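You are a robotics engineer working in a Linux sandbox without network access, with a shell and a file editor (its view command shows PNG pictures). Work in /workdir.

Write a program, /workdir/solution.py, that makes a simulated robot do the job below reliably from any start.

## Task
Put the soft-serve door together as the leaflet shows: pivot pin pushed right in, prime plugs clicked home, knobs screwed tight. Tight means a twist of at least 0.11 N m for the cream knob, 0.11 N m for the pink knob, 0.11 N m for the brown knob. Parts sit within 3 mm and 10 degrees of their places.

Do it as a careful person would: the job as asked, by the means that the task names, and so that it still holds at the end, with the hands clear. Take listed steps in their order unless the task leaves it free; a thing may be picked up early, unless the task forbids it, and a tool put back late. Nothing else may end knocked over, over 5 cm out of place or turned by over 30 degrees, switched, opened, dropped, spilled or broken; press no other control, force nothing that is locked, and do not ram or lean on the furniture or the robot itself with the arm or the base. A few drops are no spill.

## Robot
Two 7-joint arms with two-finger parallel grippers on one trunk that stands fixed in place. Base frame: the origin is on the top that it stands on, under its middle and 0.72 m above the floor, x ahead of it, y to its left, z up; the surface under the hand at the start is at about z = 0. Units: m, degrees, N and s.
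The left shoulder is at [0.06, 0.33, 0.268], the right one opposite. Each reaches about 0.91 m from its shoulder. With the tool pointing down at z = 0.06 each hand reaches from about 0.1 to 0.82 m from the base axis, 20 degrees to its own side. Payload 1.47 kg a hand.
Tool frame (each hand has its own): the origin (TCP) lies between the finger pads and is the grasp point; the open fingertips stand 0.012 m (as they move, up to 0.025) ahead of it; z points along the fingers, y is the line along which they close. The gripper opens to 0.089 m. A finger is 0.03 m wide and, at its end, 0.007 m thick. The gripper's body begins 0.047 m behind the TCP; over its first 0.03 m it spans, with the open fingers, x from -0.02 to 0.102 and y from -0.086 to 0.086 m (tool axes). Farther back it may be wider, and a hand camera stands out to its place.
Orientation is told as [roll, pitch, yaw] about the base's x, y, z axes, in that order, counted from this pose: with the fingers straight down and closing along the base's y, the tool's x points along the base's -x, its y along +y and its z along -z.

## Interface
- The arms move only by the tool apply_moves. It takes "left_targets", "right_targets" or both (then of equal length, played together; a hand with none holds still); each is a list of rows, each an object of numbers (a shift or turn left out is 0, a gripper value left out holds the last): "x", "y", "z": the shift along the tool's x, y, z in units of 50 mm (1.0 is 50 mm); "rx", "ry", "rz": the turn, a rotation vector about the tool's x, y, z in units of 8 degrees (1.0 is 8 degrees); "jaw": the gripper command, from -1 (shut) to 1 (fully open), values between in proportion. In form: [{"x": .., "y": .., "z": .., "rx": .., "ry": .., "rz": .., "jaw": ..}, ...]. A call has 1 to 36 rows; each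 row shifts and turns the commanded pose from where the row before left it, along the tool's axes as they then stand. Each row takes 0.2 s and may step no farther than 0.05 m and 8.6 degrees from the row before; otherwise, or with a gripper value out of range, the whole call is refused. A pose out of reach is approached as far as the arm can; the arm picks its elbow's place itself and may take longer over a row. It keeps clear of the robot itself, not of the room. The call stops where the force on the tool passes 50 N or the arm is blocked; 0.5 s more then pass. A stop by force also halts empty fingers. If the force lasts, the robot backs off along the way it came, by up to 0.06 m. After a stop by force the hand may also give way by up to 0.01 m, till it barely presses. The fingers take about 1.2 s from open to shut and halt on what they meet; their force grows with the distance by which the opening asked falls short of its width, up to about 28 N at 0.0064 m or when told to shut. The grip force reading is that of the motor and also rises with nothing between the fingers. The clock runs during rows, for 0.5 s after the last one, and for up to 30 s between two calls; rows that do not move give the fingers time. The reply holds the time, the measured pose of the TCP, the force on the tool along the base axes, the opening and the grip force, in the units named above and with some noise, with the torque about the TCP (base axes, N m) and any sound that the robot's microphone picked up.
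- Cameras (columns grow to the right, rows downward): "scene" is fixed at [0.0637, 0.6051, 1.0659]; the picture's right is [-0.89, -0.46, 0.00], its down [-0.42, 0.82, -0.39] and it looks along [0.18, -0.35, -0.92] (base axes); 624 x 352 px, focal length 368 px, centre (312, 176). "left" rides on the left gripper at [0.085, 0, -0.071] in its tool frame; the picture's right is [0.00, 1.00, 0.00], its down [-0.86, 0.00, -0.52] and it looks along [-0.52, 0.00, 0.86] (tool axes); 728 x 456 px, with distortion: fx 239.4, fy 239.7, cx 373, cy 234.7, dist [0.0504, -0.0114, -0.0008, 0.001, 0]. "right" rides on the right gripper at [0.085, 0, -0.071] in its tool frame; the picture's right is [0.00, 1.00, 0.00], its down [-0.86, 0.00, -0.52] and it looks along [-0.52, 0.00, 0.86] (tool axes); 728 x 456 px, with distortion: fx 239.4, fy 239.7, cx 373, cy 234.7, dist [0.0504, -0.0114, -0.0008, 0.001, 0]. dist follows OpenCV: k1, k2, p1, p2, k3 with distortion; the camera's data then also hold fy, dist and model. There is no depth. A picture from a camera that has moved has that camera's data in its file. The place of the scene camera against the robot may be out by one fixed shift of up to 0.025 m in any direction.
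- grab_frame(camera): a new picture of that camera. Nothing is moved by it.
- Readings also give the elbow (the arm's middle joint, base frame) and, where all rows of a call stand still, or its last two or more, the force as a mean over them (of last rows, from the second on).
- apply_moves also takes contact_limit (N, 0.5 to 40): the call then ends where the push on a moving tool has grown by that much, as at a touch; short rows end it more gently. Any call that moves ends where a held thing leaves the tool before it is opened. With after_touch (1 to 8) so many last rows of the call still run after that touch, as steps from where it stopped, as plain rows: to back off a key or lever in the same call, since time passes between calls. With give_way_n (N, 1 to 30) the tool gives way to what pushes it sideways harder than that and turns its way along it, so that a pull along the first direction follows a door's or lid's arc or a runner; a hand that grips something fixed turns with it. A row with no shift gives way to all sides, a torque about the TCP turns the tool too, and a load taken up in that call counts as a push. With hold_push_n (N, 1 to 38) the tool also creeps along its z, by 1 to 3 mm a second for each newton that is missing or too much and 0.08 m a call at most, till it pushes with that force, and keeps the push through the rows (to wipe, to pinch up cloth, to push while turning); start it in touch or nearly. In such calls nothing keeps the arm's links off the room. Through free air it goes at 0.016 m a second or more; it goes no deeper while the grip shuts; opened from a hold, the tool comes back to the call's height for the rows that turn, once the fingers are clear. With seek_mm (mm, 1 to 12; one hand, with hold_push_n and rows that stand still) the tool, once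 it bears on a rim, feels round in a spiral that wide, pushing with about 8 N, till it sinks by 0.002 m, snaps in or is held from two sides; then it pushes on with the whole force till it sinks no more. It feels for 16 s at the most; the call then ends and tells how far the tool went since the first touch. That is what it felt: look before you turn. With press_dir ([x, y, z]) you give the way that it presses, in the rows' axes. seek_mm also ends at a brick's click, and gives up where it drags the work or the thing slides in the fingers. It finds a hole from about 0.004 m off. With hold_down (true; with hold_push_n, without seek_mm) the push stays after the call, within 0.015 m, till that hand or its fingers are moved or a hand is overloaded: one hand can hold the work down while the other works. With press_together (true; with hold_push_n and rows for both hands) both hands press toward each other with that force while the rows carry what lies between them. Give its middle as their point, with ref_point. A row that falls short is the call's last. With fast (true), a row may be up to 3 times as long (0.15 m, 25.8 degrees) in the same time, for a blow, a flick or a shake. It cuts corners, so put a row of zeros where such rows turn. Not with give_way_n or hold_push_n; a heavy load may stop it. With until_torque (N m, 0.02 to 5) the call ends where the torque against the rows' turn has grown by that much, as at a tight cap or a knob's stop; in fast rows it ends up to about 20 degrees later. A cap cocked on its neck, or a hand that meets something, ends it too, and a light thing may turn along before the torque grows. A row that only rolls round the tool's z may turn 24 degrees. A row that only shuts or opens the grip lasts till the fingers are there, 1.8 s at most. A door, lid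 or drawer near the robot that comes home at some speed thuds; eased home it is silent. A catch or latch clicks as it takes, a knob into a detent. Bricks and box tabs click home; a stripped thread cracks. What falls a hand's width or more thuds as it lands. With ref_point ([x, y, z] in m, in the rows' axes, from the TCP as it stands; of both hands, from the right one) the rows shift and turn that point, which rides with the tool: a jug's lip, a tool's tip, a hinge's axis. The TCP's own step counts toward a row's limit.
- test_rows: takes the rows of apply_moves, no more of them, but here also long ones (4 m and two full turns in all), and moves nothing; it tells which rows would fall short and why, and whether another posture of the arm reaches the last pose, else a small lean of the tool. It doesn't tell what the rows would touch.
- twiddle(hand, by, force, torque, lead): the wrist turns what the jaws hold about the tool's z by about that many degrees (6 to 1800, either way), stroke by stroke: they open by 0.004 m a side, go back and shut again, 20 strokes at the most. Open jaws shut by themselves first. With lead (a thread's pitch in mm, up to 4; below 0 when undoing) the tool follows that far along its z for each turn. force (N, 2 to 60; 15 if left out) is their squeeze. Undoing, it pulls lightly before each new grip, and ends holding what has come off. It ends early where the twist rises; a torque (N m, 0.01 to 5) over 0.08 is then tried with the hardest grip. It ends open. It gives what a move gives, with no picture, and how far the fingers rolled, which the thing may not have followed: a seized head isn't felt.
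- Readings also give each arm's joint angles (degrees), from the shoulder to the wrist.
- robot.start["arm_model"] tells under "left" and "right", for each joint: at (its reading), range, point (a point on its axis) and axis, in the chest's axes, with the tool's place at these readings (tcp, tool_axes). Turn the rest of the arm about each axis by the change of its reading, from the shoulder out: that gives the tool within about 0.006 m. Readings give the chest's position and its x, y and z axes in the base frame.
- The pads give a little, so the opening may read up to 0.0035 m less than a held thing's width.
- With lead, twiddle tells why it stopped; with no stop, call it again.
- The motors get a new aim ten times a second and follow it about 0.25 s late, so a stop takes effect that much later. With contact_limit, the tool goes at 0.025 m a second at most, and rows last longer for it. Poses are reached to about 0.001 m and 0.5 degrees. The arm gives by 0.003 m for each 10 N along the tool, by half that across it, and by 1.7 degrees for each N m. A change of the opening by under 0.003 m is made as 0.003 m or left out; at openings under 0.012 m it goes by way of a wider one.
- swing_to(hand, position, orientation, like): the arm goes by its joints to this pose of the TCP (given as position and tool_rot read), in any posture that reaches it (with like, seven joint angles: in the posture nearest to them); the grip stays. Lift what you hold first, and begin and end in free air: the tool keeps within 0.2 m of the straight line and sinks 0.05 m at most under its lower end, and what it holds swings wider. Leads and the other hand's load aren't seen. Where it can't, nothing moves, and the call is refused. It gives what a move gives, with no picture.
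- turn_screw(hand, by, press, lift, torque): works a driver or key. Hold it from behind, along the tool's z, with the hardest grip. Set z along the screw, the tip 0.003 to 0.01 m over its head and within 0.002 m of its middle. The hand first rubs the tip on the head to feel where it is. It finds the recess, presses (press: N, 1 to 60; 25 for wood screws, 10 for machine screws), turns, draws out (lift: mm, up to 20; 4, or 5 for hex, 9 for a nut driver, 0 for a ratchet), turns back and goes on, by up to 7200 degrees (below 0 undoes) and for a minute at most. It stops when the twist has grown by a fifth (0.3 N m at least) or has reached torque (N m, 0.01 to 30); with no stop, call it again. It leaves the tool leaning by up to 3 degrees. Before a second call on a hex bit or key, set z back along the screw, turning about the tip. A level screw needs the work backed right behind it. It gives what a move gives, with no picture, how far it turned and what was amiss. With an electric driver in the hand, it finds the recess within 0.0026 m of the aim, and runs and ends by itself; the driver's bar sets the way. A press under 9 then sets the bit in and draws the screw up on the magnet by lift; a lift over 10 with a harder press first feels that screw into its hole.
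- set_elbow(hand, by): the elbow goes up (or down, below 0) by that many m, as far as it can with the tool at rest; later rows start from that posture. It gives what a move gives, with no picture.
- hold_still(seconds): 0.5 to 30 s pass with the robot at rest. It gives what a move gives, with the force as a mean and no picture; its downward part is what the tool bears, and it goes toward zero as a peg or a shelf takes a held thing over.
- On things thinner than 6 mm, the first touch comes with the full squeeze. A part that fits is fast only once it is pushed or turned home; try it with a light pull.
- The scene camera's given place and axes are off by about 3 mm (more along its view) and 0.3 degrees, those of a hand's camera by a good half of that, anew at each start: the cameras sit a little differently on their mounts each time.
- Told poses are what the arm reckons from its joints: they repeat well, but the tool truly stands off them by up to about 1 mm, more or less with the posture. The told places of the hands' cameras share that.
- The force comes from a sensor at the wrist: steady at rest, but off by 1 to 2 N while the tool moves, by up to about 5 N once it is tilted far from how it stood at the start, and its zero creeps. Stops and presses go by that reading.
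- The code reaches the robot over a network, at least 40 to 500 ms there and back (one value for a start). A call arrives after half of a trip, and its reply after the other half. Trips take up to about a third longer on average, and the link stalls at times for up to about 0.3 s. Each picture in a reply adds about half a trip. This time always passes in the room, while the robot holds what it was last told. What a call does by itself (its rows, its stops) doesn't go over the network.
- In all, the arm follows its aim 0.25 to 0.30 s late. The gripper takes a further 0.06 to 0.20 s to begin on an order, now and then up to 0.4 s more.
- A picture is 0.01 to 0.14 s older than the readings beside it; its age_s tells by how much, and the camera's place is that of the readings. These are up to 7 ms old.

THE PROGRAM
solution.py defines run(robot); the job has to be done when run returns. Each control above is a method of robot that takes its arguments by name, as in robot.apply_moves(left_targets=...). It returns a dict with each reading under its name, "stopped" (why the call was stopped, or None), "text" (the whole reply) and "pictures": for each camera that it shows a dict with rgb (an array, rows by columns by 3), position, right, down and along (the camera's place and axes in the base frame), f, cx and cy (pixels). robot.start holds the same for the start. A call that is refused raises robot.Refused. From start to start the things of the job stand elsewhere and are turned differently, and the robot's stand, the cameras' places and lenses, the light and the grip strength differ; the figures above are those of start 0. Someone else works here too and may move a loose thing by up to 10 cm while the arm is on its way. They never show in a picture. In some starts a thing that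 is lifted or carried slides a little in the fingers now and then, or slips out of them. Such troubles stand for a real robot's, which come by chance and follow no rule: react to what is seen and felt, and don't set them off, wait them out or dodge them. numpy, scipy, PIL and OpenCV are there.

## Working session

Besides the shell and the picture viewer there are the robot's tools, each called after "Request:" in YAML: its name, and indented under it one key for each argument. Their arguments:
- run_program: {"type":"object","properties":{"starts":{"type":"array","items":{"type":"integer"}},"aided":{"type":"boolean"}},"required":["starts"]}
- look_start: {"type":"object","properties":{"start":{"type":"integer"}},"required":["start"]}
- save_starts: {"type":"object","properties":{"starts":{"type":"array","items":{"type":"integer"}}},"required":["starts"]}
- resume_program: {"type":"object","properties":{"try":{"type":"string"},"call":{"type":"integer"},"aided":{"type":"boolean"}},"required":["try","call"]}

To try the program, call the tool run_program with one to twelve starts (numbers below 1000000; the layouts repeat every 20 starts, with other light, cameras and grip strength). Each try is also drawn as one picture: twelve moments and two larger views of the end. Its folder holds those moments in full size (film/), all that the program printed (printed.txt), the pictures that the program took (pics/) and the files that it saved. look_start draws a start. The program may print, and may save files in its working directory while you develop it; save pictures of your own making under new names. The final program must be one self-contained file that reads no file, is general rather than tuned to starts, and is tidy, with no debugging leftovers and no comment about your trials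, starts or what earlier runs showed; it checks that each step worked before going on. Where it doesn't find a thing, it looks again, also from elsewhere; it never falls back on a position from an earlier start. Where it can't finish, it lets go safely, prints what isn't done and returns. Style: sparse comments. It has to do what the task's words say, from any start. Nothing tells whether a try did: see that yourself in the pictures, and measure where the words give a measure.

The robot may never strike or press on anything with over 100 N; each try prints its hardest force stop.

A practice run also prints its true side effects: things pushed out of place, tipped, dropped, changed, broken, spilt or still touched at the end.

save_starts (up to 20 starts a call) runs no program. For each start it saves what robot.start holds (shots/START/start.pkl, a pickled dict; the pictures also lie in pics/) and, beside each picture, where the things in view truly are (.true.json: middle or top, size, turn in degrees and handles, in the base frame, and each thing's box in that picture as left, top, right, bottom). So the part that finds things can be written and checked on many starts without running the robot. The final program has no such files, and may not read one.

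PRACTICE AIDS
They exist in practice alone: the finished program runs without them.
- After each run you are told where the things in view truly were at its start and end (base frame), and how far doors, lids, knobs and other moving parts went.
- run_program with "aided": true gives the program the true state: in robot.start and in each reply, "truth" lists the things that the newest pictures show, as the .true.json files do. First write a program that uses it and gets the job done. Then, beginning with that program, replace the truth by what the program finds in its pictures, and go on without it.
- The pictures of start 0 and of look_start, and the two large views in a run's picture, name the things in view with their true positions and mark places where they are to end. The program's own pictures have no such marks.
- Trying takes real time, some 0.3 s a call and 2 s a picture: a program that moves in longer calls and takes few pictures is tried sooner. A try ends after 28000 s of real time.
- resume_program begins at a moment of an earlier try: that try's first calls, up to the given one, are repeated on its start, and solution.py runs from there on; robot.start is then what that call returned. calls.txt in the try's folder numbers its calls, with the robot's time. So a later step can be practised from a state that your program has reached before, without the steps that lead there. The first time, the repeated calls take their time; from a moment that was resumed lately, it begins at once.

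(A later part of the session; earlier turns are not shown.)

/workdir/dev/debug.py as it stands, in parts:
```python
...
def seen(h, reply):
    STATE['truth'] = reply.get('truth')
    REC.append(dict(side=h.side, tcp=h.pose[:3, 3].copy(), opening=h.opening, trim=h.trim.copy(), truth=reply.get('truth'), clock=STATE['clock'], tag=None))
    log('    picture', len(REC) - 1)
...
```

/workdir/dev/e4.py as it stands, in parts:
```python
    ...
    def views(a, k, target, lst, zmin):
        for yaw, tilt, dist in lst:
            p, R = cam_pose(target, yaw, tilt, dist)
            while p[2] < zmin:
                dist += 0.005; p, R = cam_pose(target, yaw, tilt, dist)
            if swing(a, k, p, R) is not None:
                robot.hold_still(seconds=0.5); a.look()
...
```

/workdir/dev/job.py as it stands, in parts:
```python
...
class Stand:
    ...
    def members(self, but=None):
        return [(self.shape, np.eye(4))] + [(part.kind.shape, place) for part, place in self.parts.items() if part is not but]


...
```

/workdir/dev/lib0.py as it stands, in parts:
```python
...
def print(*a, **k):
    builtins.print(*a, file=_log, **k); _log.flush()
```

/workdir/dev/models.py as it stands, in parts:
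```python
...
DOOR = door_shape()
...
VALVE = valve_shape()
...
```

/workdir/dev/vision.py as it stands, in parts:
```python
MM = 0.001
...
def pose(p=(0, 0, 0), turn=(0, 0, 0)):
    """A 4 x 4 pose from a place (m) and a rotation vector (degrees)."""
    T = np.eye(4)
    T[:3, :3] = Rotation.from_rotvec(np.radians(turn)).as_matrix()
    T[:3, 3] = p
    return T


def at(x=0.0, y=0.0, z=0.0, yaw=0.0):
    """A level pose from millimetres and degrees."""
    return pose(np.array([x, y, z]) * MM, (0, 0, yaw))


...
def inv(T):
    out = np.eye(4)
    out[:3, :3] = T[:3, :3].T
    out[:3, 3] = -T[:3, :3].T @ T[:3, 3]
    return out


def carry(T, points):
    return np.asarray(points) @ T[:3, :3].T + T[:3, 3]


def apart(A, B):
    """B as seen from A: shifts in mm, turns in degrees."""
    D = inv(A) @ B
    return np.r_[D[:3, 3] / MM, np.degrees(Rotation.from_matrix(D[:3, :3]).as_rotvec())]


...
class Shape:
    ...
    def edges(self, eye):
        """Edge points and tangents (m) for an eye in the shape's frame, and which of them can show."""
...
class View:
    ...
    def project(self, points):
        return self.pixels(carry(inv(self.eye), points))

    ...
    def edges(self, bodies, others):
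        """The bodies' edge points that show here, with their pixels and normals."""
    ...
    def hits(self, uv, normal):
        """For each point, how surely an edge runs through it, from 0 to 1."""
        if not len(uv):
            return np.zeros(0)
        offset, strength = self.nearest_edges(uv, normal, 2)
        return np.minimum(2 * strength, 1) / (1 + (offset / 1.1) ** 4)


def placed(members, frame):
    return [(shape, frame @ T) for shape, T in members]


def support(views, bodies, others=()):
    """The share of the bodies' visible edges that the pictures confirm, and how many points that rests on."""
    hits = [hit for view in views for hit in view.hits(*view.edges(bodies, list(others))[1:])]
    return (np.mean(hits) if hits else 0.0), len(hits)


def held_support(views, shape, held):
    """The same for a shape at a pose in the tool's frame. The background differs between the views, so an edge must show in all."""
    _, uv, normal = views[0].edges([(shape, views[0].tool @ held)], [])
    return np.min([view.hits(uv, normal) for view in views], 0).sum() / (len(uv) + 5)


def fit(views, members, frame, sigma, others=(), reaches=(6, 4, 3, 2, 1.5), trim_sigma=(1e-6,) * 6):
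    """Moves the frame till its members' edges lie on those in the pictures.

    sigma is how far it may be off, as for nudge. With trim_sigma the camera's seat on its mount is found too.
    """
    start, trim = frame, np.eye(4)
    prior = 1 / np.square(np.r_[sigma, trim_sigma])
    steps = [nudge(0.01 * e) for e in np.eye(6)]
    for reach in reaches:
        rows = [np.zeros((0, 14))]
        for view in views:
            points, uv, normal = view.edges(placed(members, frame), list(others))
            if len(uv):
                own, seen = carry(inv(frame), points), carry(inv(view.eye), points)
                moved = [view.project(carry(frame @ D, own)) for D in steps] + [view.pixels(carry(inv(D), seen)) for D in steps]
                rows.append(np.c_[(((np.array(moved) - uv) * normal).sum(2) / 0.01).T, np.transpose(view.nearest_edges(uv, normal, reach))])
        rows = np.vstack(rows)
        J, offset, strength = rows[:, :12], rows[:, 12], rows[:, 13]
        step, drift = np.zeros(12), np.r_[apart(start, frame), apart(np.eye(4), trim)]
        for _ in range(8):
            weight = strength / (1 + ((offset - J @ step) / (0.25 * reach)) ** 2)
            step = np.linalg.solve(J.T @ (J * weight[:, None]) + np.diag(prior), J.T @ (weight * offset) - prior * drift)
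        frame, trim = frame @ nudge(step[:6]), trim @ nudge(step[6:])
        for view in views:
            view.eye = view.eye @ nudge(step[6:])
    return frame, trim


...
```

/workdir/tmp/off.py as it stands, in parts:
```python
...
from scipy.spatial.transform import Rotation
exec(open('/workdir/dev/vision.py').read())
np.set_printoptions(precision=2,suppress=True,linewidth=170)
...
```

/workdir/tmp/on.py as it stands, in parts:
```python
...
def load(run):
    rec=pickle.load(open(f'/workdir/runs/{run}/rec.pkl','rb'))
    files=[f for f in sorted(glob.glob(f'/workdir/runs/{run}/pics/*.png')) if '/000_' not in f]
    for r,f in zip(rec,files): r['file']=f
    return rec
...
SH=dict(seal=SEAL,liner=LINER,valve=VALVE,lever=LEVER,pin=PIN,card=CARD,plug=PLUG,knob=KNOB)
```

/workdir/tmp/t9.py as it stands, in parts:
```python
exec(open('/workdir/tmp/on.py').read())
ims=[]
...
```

View /workdir/tmp/a.png

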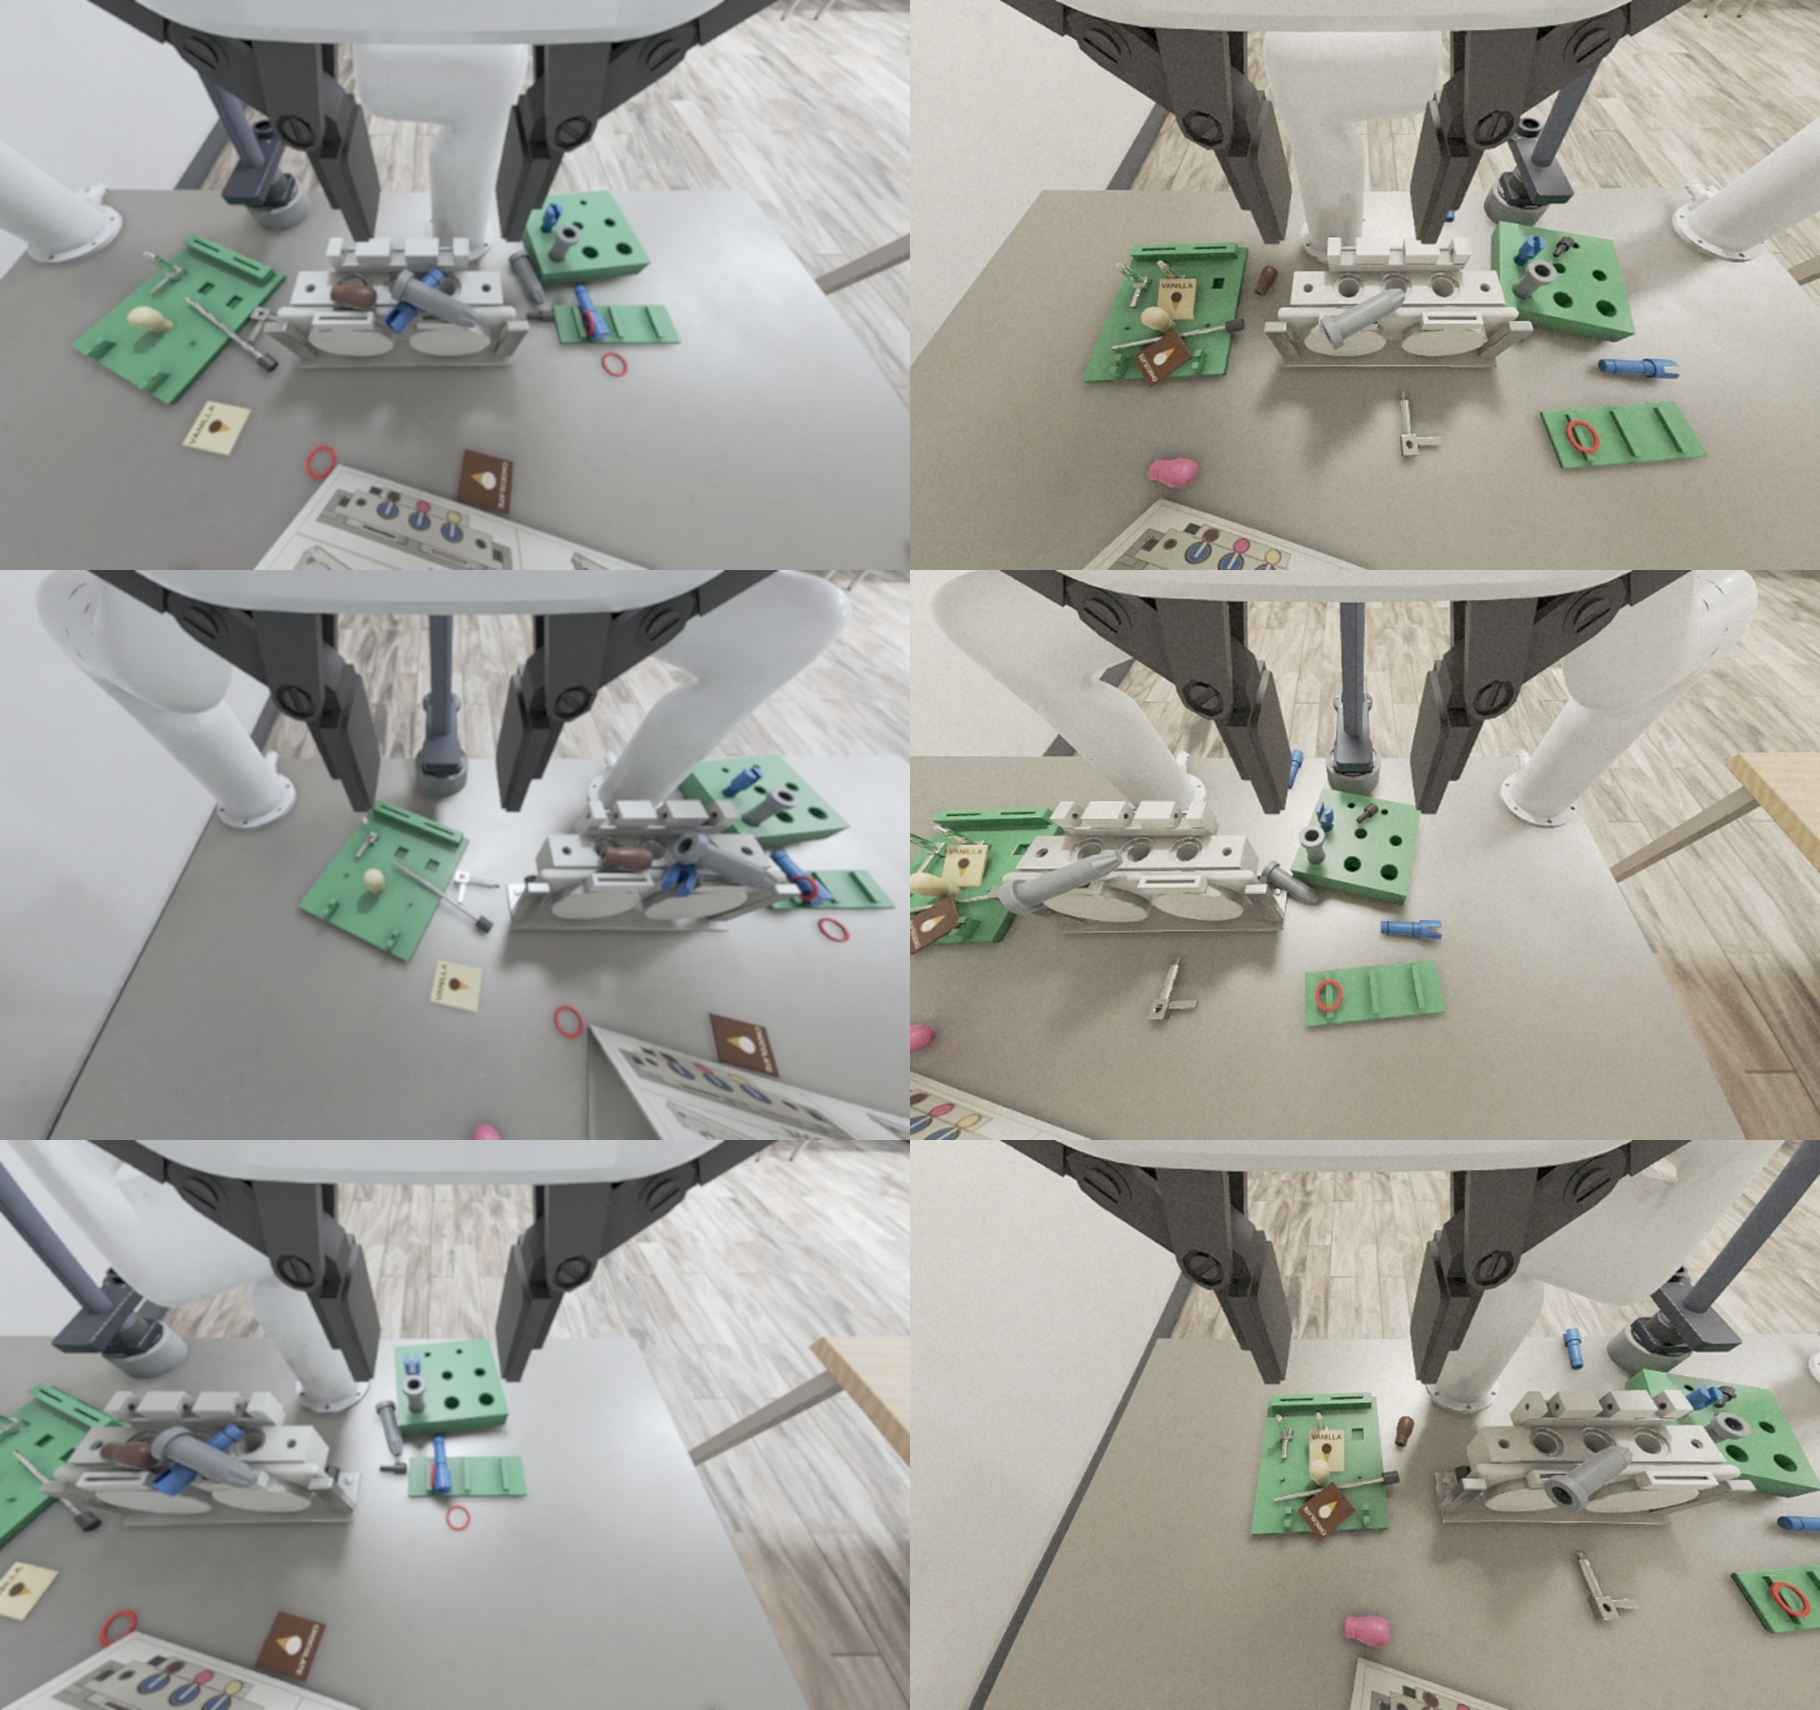

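```bash
cd /workdir
python3 - <<'E'
def sub(path, a, b, n=1):
    s=open(path).read(); assert a in s, (path,a); open(path,'w').write(s.replace(a,b,n))
s=open('dev/vision.py').read()
i=s.index('def held_support'); j=s.index('def fit(')
s=s[:i]+'''def scan(views, shape, moved, values, others=()):
    """How well the shape shows at the pose moved(value), for each value, going by the edges that shift with it.

    An edge has to show at the same pixels in all views, as those of a held thing do while the background changes.
    """
    view, scores = views[0], []
    for value in values:
        T = moved(value)
        points, uv, normal = view.edges([(shape, T)], list(others))
        shift = view.project(carry(moved(value + 1) @ inv(T), points)) - uv
        weight = np.clip(np.abs((shift * normal).sum(1)) / 0.4, 0, 1) ** 2
        scores.append(np.min([v.hits(uv, normal) for v in views], 0) @ weight / (weight.sum() + 1))
    return np.array(scores)


'''+s[j:]
open('dev/vision.py','w').write(s)
E
cat > tmp/t10.py <<'E'
exec(open('/workdir/tmp/on.py').read())
import sys
def steady(views,shape,T):
    _,uv,n=views[0].edges([(shape,T)],[])
    return np.min([v.hits(uv,n) for v in views],0).sum()/(len(uv)+5)
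def fams(sort,T,tool):
    pinch=tool@pose(carry(inv(tool)@T,(0,0,carry(inv(T)@tool,(0,0,0.017))[2]))) if sort!='pin' else tool@at(z=17)
    down=tool[:3,:3]@(-tool[2,:3]*(1,0,1))
    f={'fall':(lambda m:pose(down*m*MM)@T,np.arange(-2,25,.5)),'pitch':(lambda a:pinch@pose(turn=a*Y)@inv(pinch)@T,np.arange(-14,14.1,.5))}
    if sort in('valve','lever'): f['yaw']=(lambda a:T@at(yaw=a),np.arange(-24,24.1,.5))
    return f
rows={}
for run in sys.argv[1:]:
    rec=load(run); seen=set()
    for a,b in zip(rec,rec[1:]):
        if a['tag']=='cruise' and b['tag']=='high' and a['opening']>4 and 'seal' not in a['part'] and a['part'] not in seen:
            seen.add(a['part'])
            sort=a['part'].split()[-1]; vs=[view(b),view(a)]; T0=vs[0].tool@inv(b['grip'])
            if not a['part'].startswith(('left','piv','cream')): continue
            for case,val in (('none',0),('fall',-6),('pitch',5),('yaw',7)):
                F=fams(sort,T0,vs[0].tool)
                if case!='none' and case not in F: continue
                T=F[case][0](val) if val else T0
                out=[f'{steady(vs,SH[sort],T):.2f}']
                for name,(mv,vals) in fams(sort,T,vs[0].tool).items():
                    s=scan(vs,SH[sort],mv,vals); near=np.abs(vals)<=2; k=np.where(near,0,s).argmax()
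                    g=s[k]-s[near].max()
                    if g>0.03: out.append(f'{name[0]}{vals[k]:.0f}:{g:.2f}/{steady(vs,SH[sort],mv(vals[k])):.2f}')
                rows.setdefault((sort,case),[]).append(' '.join(out))
for k,v in sorted(rows.items()): print(*k,'|',' | '.join(v))
E
time python3 tmp/t10.py 022_start{0,1,14,19,2,9}
```

```text
knob fall | 0.33 f6:0.62/0.82 p10:0.71/0.50 | 0.26 f6:0.45/0.65 p11:0.66/0.48 | 0.33 f6:0.65/0.81 p9:0.71/0.50
knob none | 0.81 | 0.64 | 0.79
knob pitch | 0.60 p-6:0.71/0.82 | 0.54 p-5:0.50/0.64 | 0.59 p-6:0.69/0.81
lever fall | 0.34 f6:0.13/0.45 p-12:0.12/0.40 | 0.18 f6:0.14/0.41 p6:0.17/0.26 | 0.30 f6:0.35/0.58 p8:0.19/0.36 | 0.38 f4:0.13/0.48 p-12:0.20/0.43 | 0.45 f6:0.36/0.66 p-13:0.18/0.44
lever none | 0.45 | 0.41 | 0.58 | 0.48 | 0.65
lever pitch | 0.41 p-6:0.21/0.45 | 0.31 p-6:0.44/0.43 | 0.41 p-6:0.48/0.60 | 0.42 p-6:0.23/0.50 | 0.58 p-6:0.29/0.66
lever yaw | 0.32 y-6:0.27/0.45 | 0.30 y-7:0.18/0.41 | 0.40 y-6:0.56/0.58 | 0.30 y-7:0.29/0.48 | 0.48 y-6:0.34/0.67
liner fall | 0.28 f6:0.39/0.56 | 0.24 f7:0.41/0.48 p-6:0.06/0.30 | 0.26 f5:0.33/0.48 p-14:0.11/0.18 | 0.31 f6:0.38/0.59 p-12:0.07/0.24 | 0.22 f7:0.38/0.44 | 0.33 f4:0.29/0.55
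liner none | 0.56 | 0.43 | 0.44 p4:0.05/0.43 | 0.56 | 0.40 | 0.55
liner pitch | 0.32 p-6:0.37/0.56 | 0.35 p-4:0.05/0.43 | 0.37 | 0.38 p-5:0.10/0.57 | 0.33 | 0.41 p-6:0.14/0.57
pin fall | 0.24 f4:0.21/0.35 p-4:0.16/0.29 | 0.24 f6:0.15/0.32 p-4:0.14/0.27 | 0.29 f4:0.07/0.38 p-2:0.04/0.34 | 0.34 f5:0.16/0.48 p-3:0.17/0.40 | 0.38 f6:0.11/0.52 p-8:0.09/0.45
pin none | 0.33 | 0.31 | 0.39 p2:0.04/0.40 | 0.49 | 0.53
pin pitch | 0.32 f4:0.12/0.39 p-4:0.14/0.37 | 0.29 f6:0.04/0.31 p-4:0.11/0.33 | 0.36 f4:0.07/0.40 p-2:0.03/0.40 | 0.44 f4:0.16/0.52 p-6:0.19/0.49 | 0.47 f12:0.12/0.53 p-6:0.06/0.53
plug fall | 0.33 f4:0.35/0.61 p-12:0.40/0.36 | 0.31 f6:0.20/0.39 p10:0.09/0.28 | 0.36 f5:0.38/0.62 p-12:0.33/0.37
plug none | 0.41 p6:0.13/0.40 | 0.39 | 0.53
plug pitch | 0.40 | 0.35 p-6:0.21/0.41 | 0.51
valve fall | 0.45 f6:0.57/0.72 p3:0.06/0.50 | 0.34 f6:0.46/0.58 p4:0.05/0.36 | 0.30 f6:0.45/0.61 p6:0.09/0.29 y-6:0.19/0.32 | 0.44 f6:0.48/0.68 p4:0.04/0.45 | 0.43 f7:0.48/0.68 p4:0.11/0.45 | 0.47 f6:0.53/0.74 p3:0.06/0.50
valve none | 0.72 | 0.58 | 0.61 y-4:0.12/0.62 | 0.68 | 0.64 | 0.74
valve pitch | 0.52 p-5:0.28/0.72 | 0.42 p-4:0.22/0.58 | 0.32 p-5:0.30/0.61 y-4:0.21/0.36 | 0.46 p-4:0.27/0.67 | 0.55 p-4:0.21/0.67 | 0.50 p-4:0.30/0.73
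valve yaw | 0.67 y-8:0.42/0.72 | 0.55 y-10:0.33/0.60 | 0.58 y-10:0.57/0.62 | 0.58 y-7:0.53/0.68 | 0.58 y-6:0.28/0.64 | 0.66 y-6:0.45/0.74
real	0m48.421s
user	0m47.196s
sys	0m0.359s
```

```bash
cd /workdir && cat > tmp/t11.py <<'E'
exec(open('/workdir/tmp/on.py').read())
import sys
rows={}
for run in sys.argv[1:]:
    rec=load(run); members=[(DOOR,np.eye(4))]
    for r in rec:
        if r['tag']!='done': continue
        sort=r['part'].split()[-1]; v=view(r); T=r['door']@r['seat']; others=placed(members,r['door'])
        if sort not in('seal','pin'):
          for case,T in (('in',T),('absent',r['door']@at(y=-55 if sort!='card' else -110)@r['seat'])):
            if case=='absent' and not r['part'].startswith(('left','cream','van')) or (case,sort)==('absent','plug'): continue
            hs=np.arange(-3,40,.5)
            s=scan([v],SH[sort],lambda m:T@at(z=m),hs,others); k=s.argmax()
            sup=support([v],[(SH[sort],T@at(z=hs[k]))],others)[0]
            o=f'{hs[k]:.1f}:{s[k]:.2f}/{sup:.2f}'
            if sort=='valve' and case=='in':
                ys=np.arange(-30,30.1,.5); s=scan([v],SH[sort],lambda a:T@at(yaw=a),ys,others); k=s.argmax()
                F=fit([v],[(VALVE,np.eye(4))],T@at(yaw=ys[k]),(.7,.7,.5,.05,.05,3),others,(3,2,1.5))[0]
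                t=[t for t in r['truth'] if 'valve' in t['name'] and np.linalg.norm(np.array(t['centre'][:2])-T[:2,3])<.01]
                o+=f' y{ys[k]:.1f}:{s[k]:.2f} f{apart(T,F)[5]:.1f} t{t[0]["yaw"]+90 if t else 99:.0f}'
            rows.setdefault((sort,case),[]).append(o)
        members.append((SH[sort],r['seat']))
for k,v in sorted(rows.items()): print(*k,'|',' | '.join(v))
E
time python3 tmp/t11.py 022_start{0,1,14,19,2,9} 021_start8
```

```text
card absent | -3.0:0.01/0.57 | -3.0:0.01/0.52 | 11.0:0.04/0.47 | 4.5:0.05/0.46
card in | 0.0:0.63/0.88 | 13.0:0.49/0.58 | 12.0:0.27/0.67 | 12.0:0.50/0.73 | 0.5:0.67/0.76 | -1.0:0.60/0.72 | 33.0:0.24/0.38 | 12.0:0.42/0.62
knob absent | 25.5:0.32/0.28 | 9.0:0.23/0.11 | 7.0:0.23/0.21 | 30.5:0.42/0.31
knob in | 1.0:0.47/0.39 | 0.0:0.86/0.79 | 3.5:0.41/0.38 | -0.5:0.56/0.53 | 0.5:0.72/0.76 | 1.5:0.57/0.53 | 0.0:0.82/0.93 | 0.5:0.88/0.88 | 1.5:0.68/0.71 | -0.5:0.62/0.63 | 27.5:0.22/0.22 | 0.0:0.85/0.88
lever absent | 10.5:0.28/0.17 | 10.0:0.25/0.13 | -2.5:0.28/0.20 | 10.0:0.26/0.16 | 10.0:0.26/0.19 | -3.0:0.25/0.16
lever in | -1.0:0.75/0.70 | -0.5:0.76/0.75 | 5.5:0.53/0.57 | 0.5:0.71/0.57 | -0.5:0.60/0.67 | 0.5:0.53/0.36 | -1.5:0.66/0.63 | -1.0:0.56/0.64 | 0.5:0.80/0.72 | 0.0:0.83/0.68 | -1.5:0.69/0.68 | -2.5:0.61/0.70 | -1.5:0.61/0.66 | -1.5:0.67/0.66 | 0.5:0.86/0.76 | 0.0:0.58/0.42 | 15.5:0.27/0.24 | -2.0:0.74/0.82
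liner absent | -2.0:0.40/0.37 | -1.5:0.37/0.41 | -1.5:0.44/0.44 | -2.0:0.36/0.35 | -1.5:0.38/0.46 | -2.0:0.35/0.42 | -2.0:0.39/0.42
liner in | 0.0:0.87/0.89 | 0.0:0.77/0.75 | 0.0:0.58/0.58 | 0.0:0.76/0.79 | -0.5:0.92/0.89 | 0.0:0.89/0.85 | 0.5:0.84/0.77 | -0.5:0.85/0.81 | -0.5:0.81/0.79 | 0.0:0.86/0.80 | 0.0:0.92/0.86 | 0.0:0.92/0.85 | -0.5:0.77/0.80 | -0.5:0.91/0.89 | -0.5:0.88/0.87 | 0.5:0.86/0.83 | 0.5:0.84/0.83 | 0.0:0.84/0.78 | 0.0:0.77/0.82 | 0.5:0.73/0.72 | -0.5:0.92/0.93
plug in | 7.5:0.83/0.74 | 1.5:0.81/0.71 | 7.5:0.61/0.61 | 1.0:0.76/0.69 | 1.5:0.91/0.80 | 2.0:0.78/0.76 | 2.0:0.79/0.71 | 16.5:0.81/0.69
valve absent | 10.5:0.30/0.23 | 10.5:0.28/0.21 | 8.5:0.30/0.20 | 10.5:0.30/0.22 | 10.5:0.27/0.20 | 10.5:0.26/0.22 | 10.5:0.30/0.23
valve in | -0.5:0.74/0.68 y0.5:0.64 f0.2 t0 | -1.0:0.56/0.64 y-0.5:0.62 f-0.4 t0 | -0.5:0.76/0.77 y0.0:0.79 f0.1 t0 | -0.5:0.60/0.57 y-7.0:0.52 f-9.8 t-10 | -1.5:0.73/0.58 y-4.5:0.46 f-2.4 t-1 | -0.5:0.74/0.68 y-2.0:0.68 f-0.5 t0 | -1.0:0.72/0.74 y0.5:0.71 f0.4 t0 | 0.5:0.77/0.88 y-0.5:0.89 f-0.2 t0 | -1.0:0.63/0.67 y0.0:0.70 f-0.7 t0 | -0.5:0.81/0.78 y-0.5:0.81 f-0.8 t0 | -1.0:0.69/0.86 y1.0:0.89 f-0.2 t0 | -1.0:0.72/0.75 y-0.5:0.74 f-0.2 t0 | -1.0:0.86/0.80 y2.0:0.60 f0.4 t0 | 0.0:0.71/0.77 y-0.5:0.81 f-0.5 t0 | 0.0:0.77/0.85 y-1.0:0.90 f-0.7 t0 | -0.5:0.70/0.68 y2.5:0.68 f0.3 t0 | -0.5:0.69/0.79 y-0.5:0.85 f-0.2 t0 | 1.0:0.61/0.59 y-5.5:0.45 f-7.2 t-9 | 0.0:0.79/0.67 y-3.5:0.54 f-3.3 t1
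real	0m42.195s
user	0m41.604s
sys	0m0.225s
```

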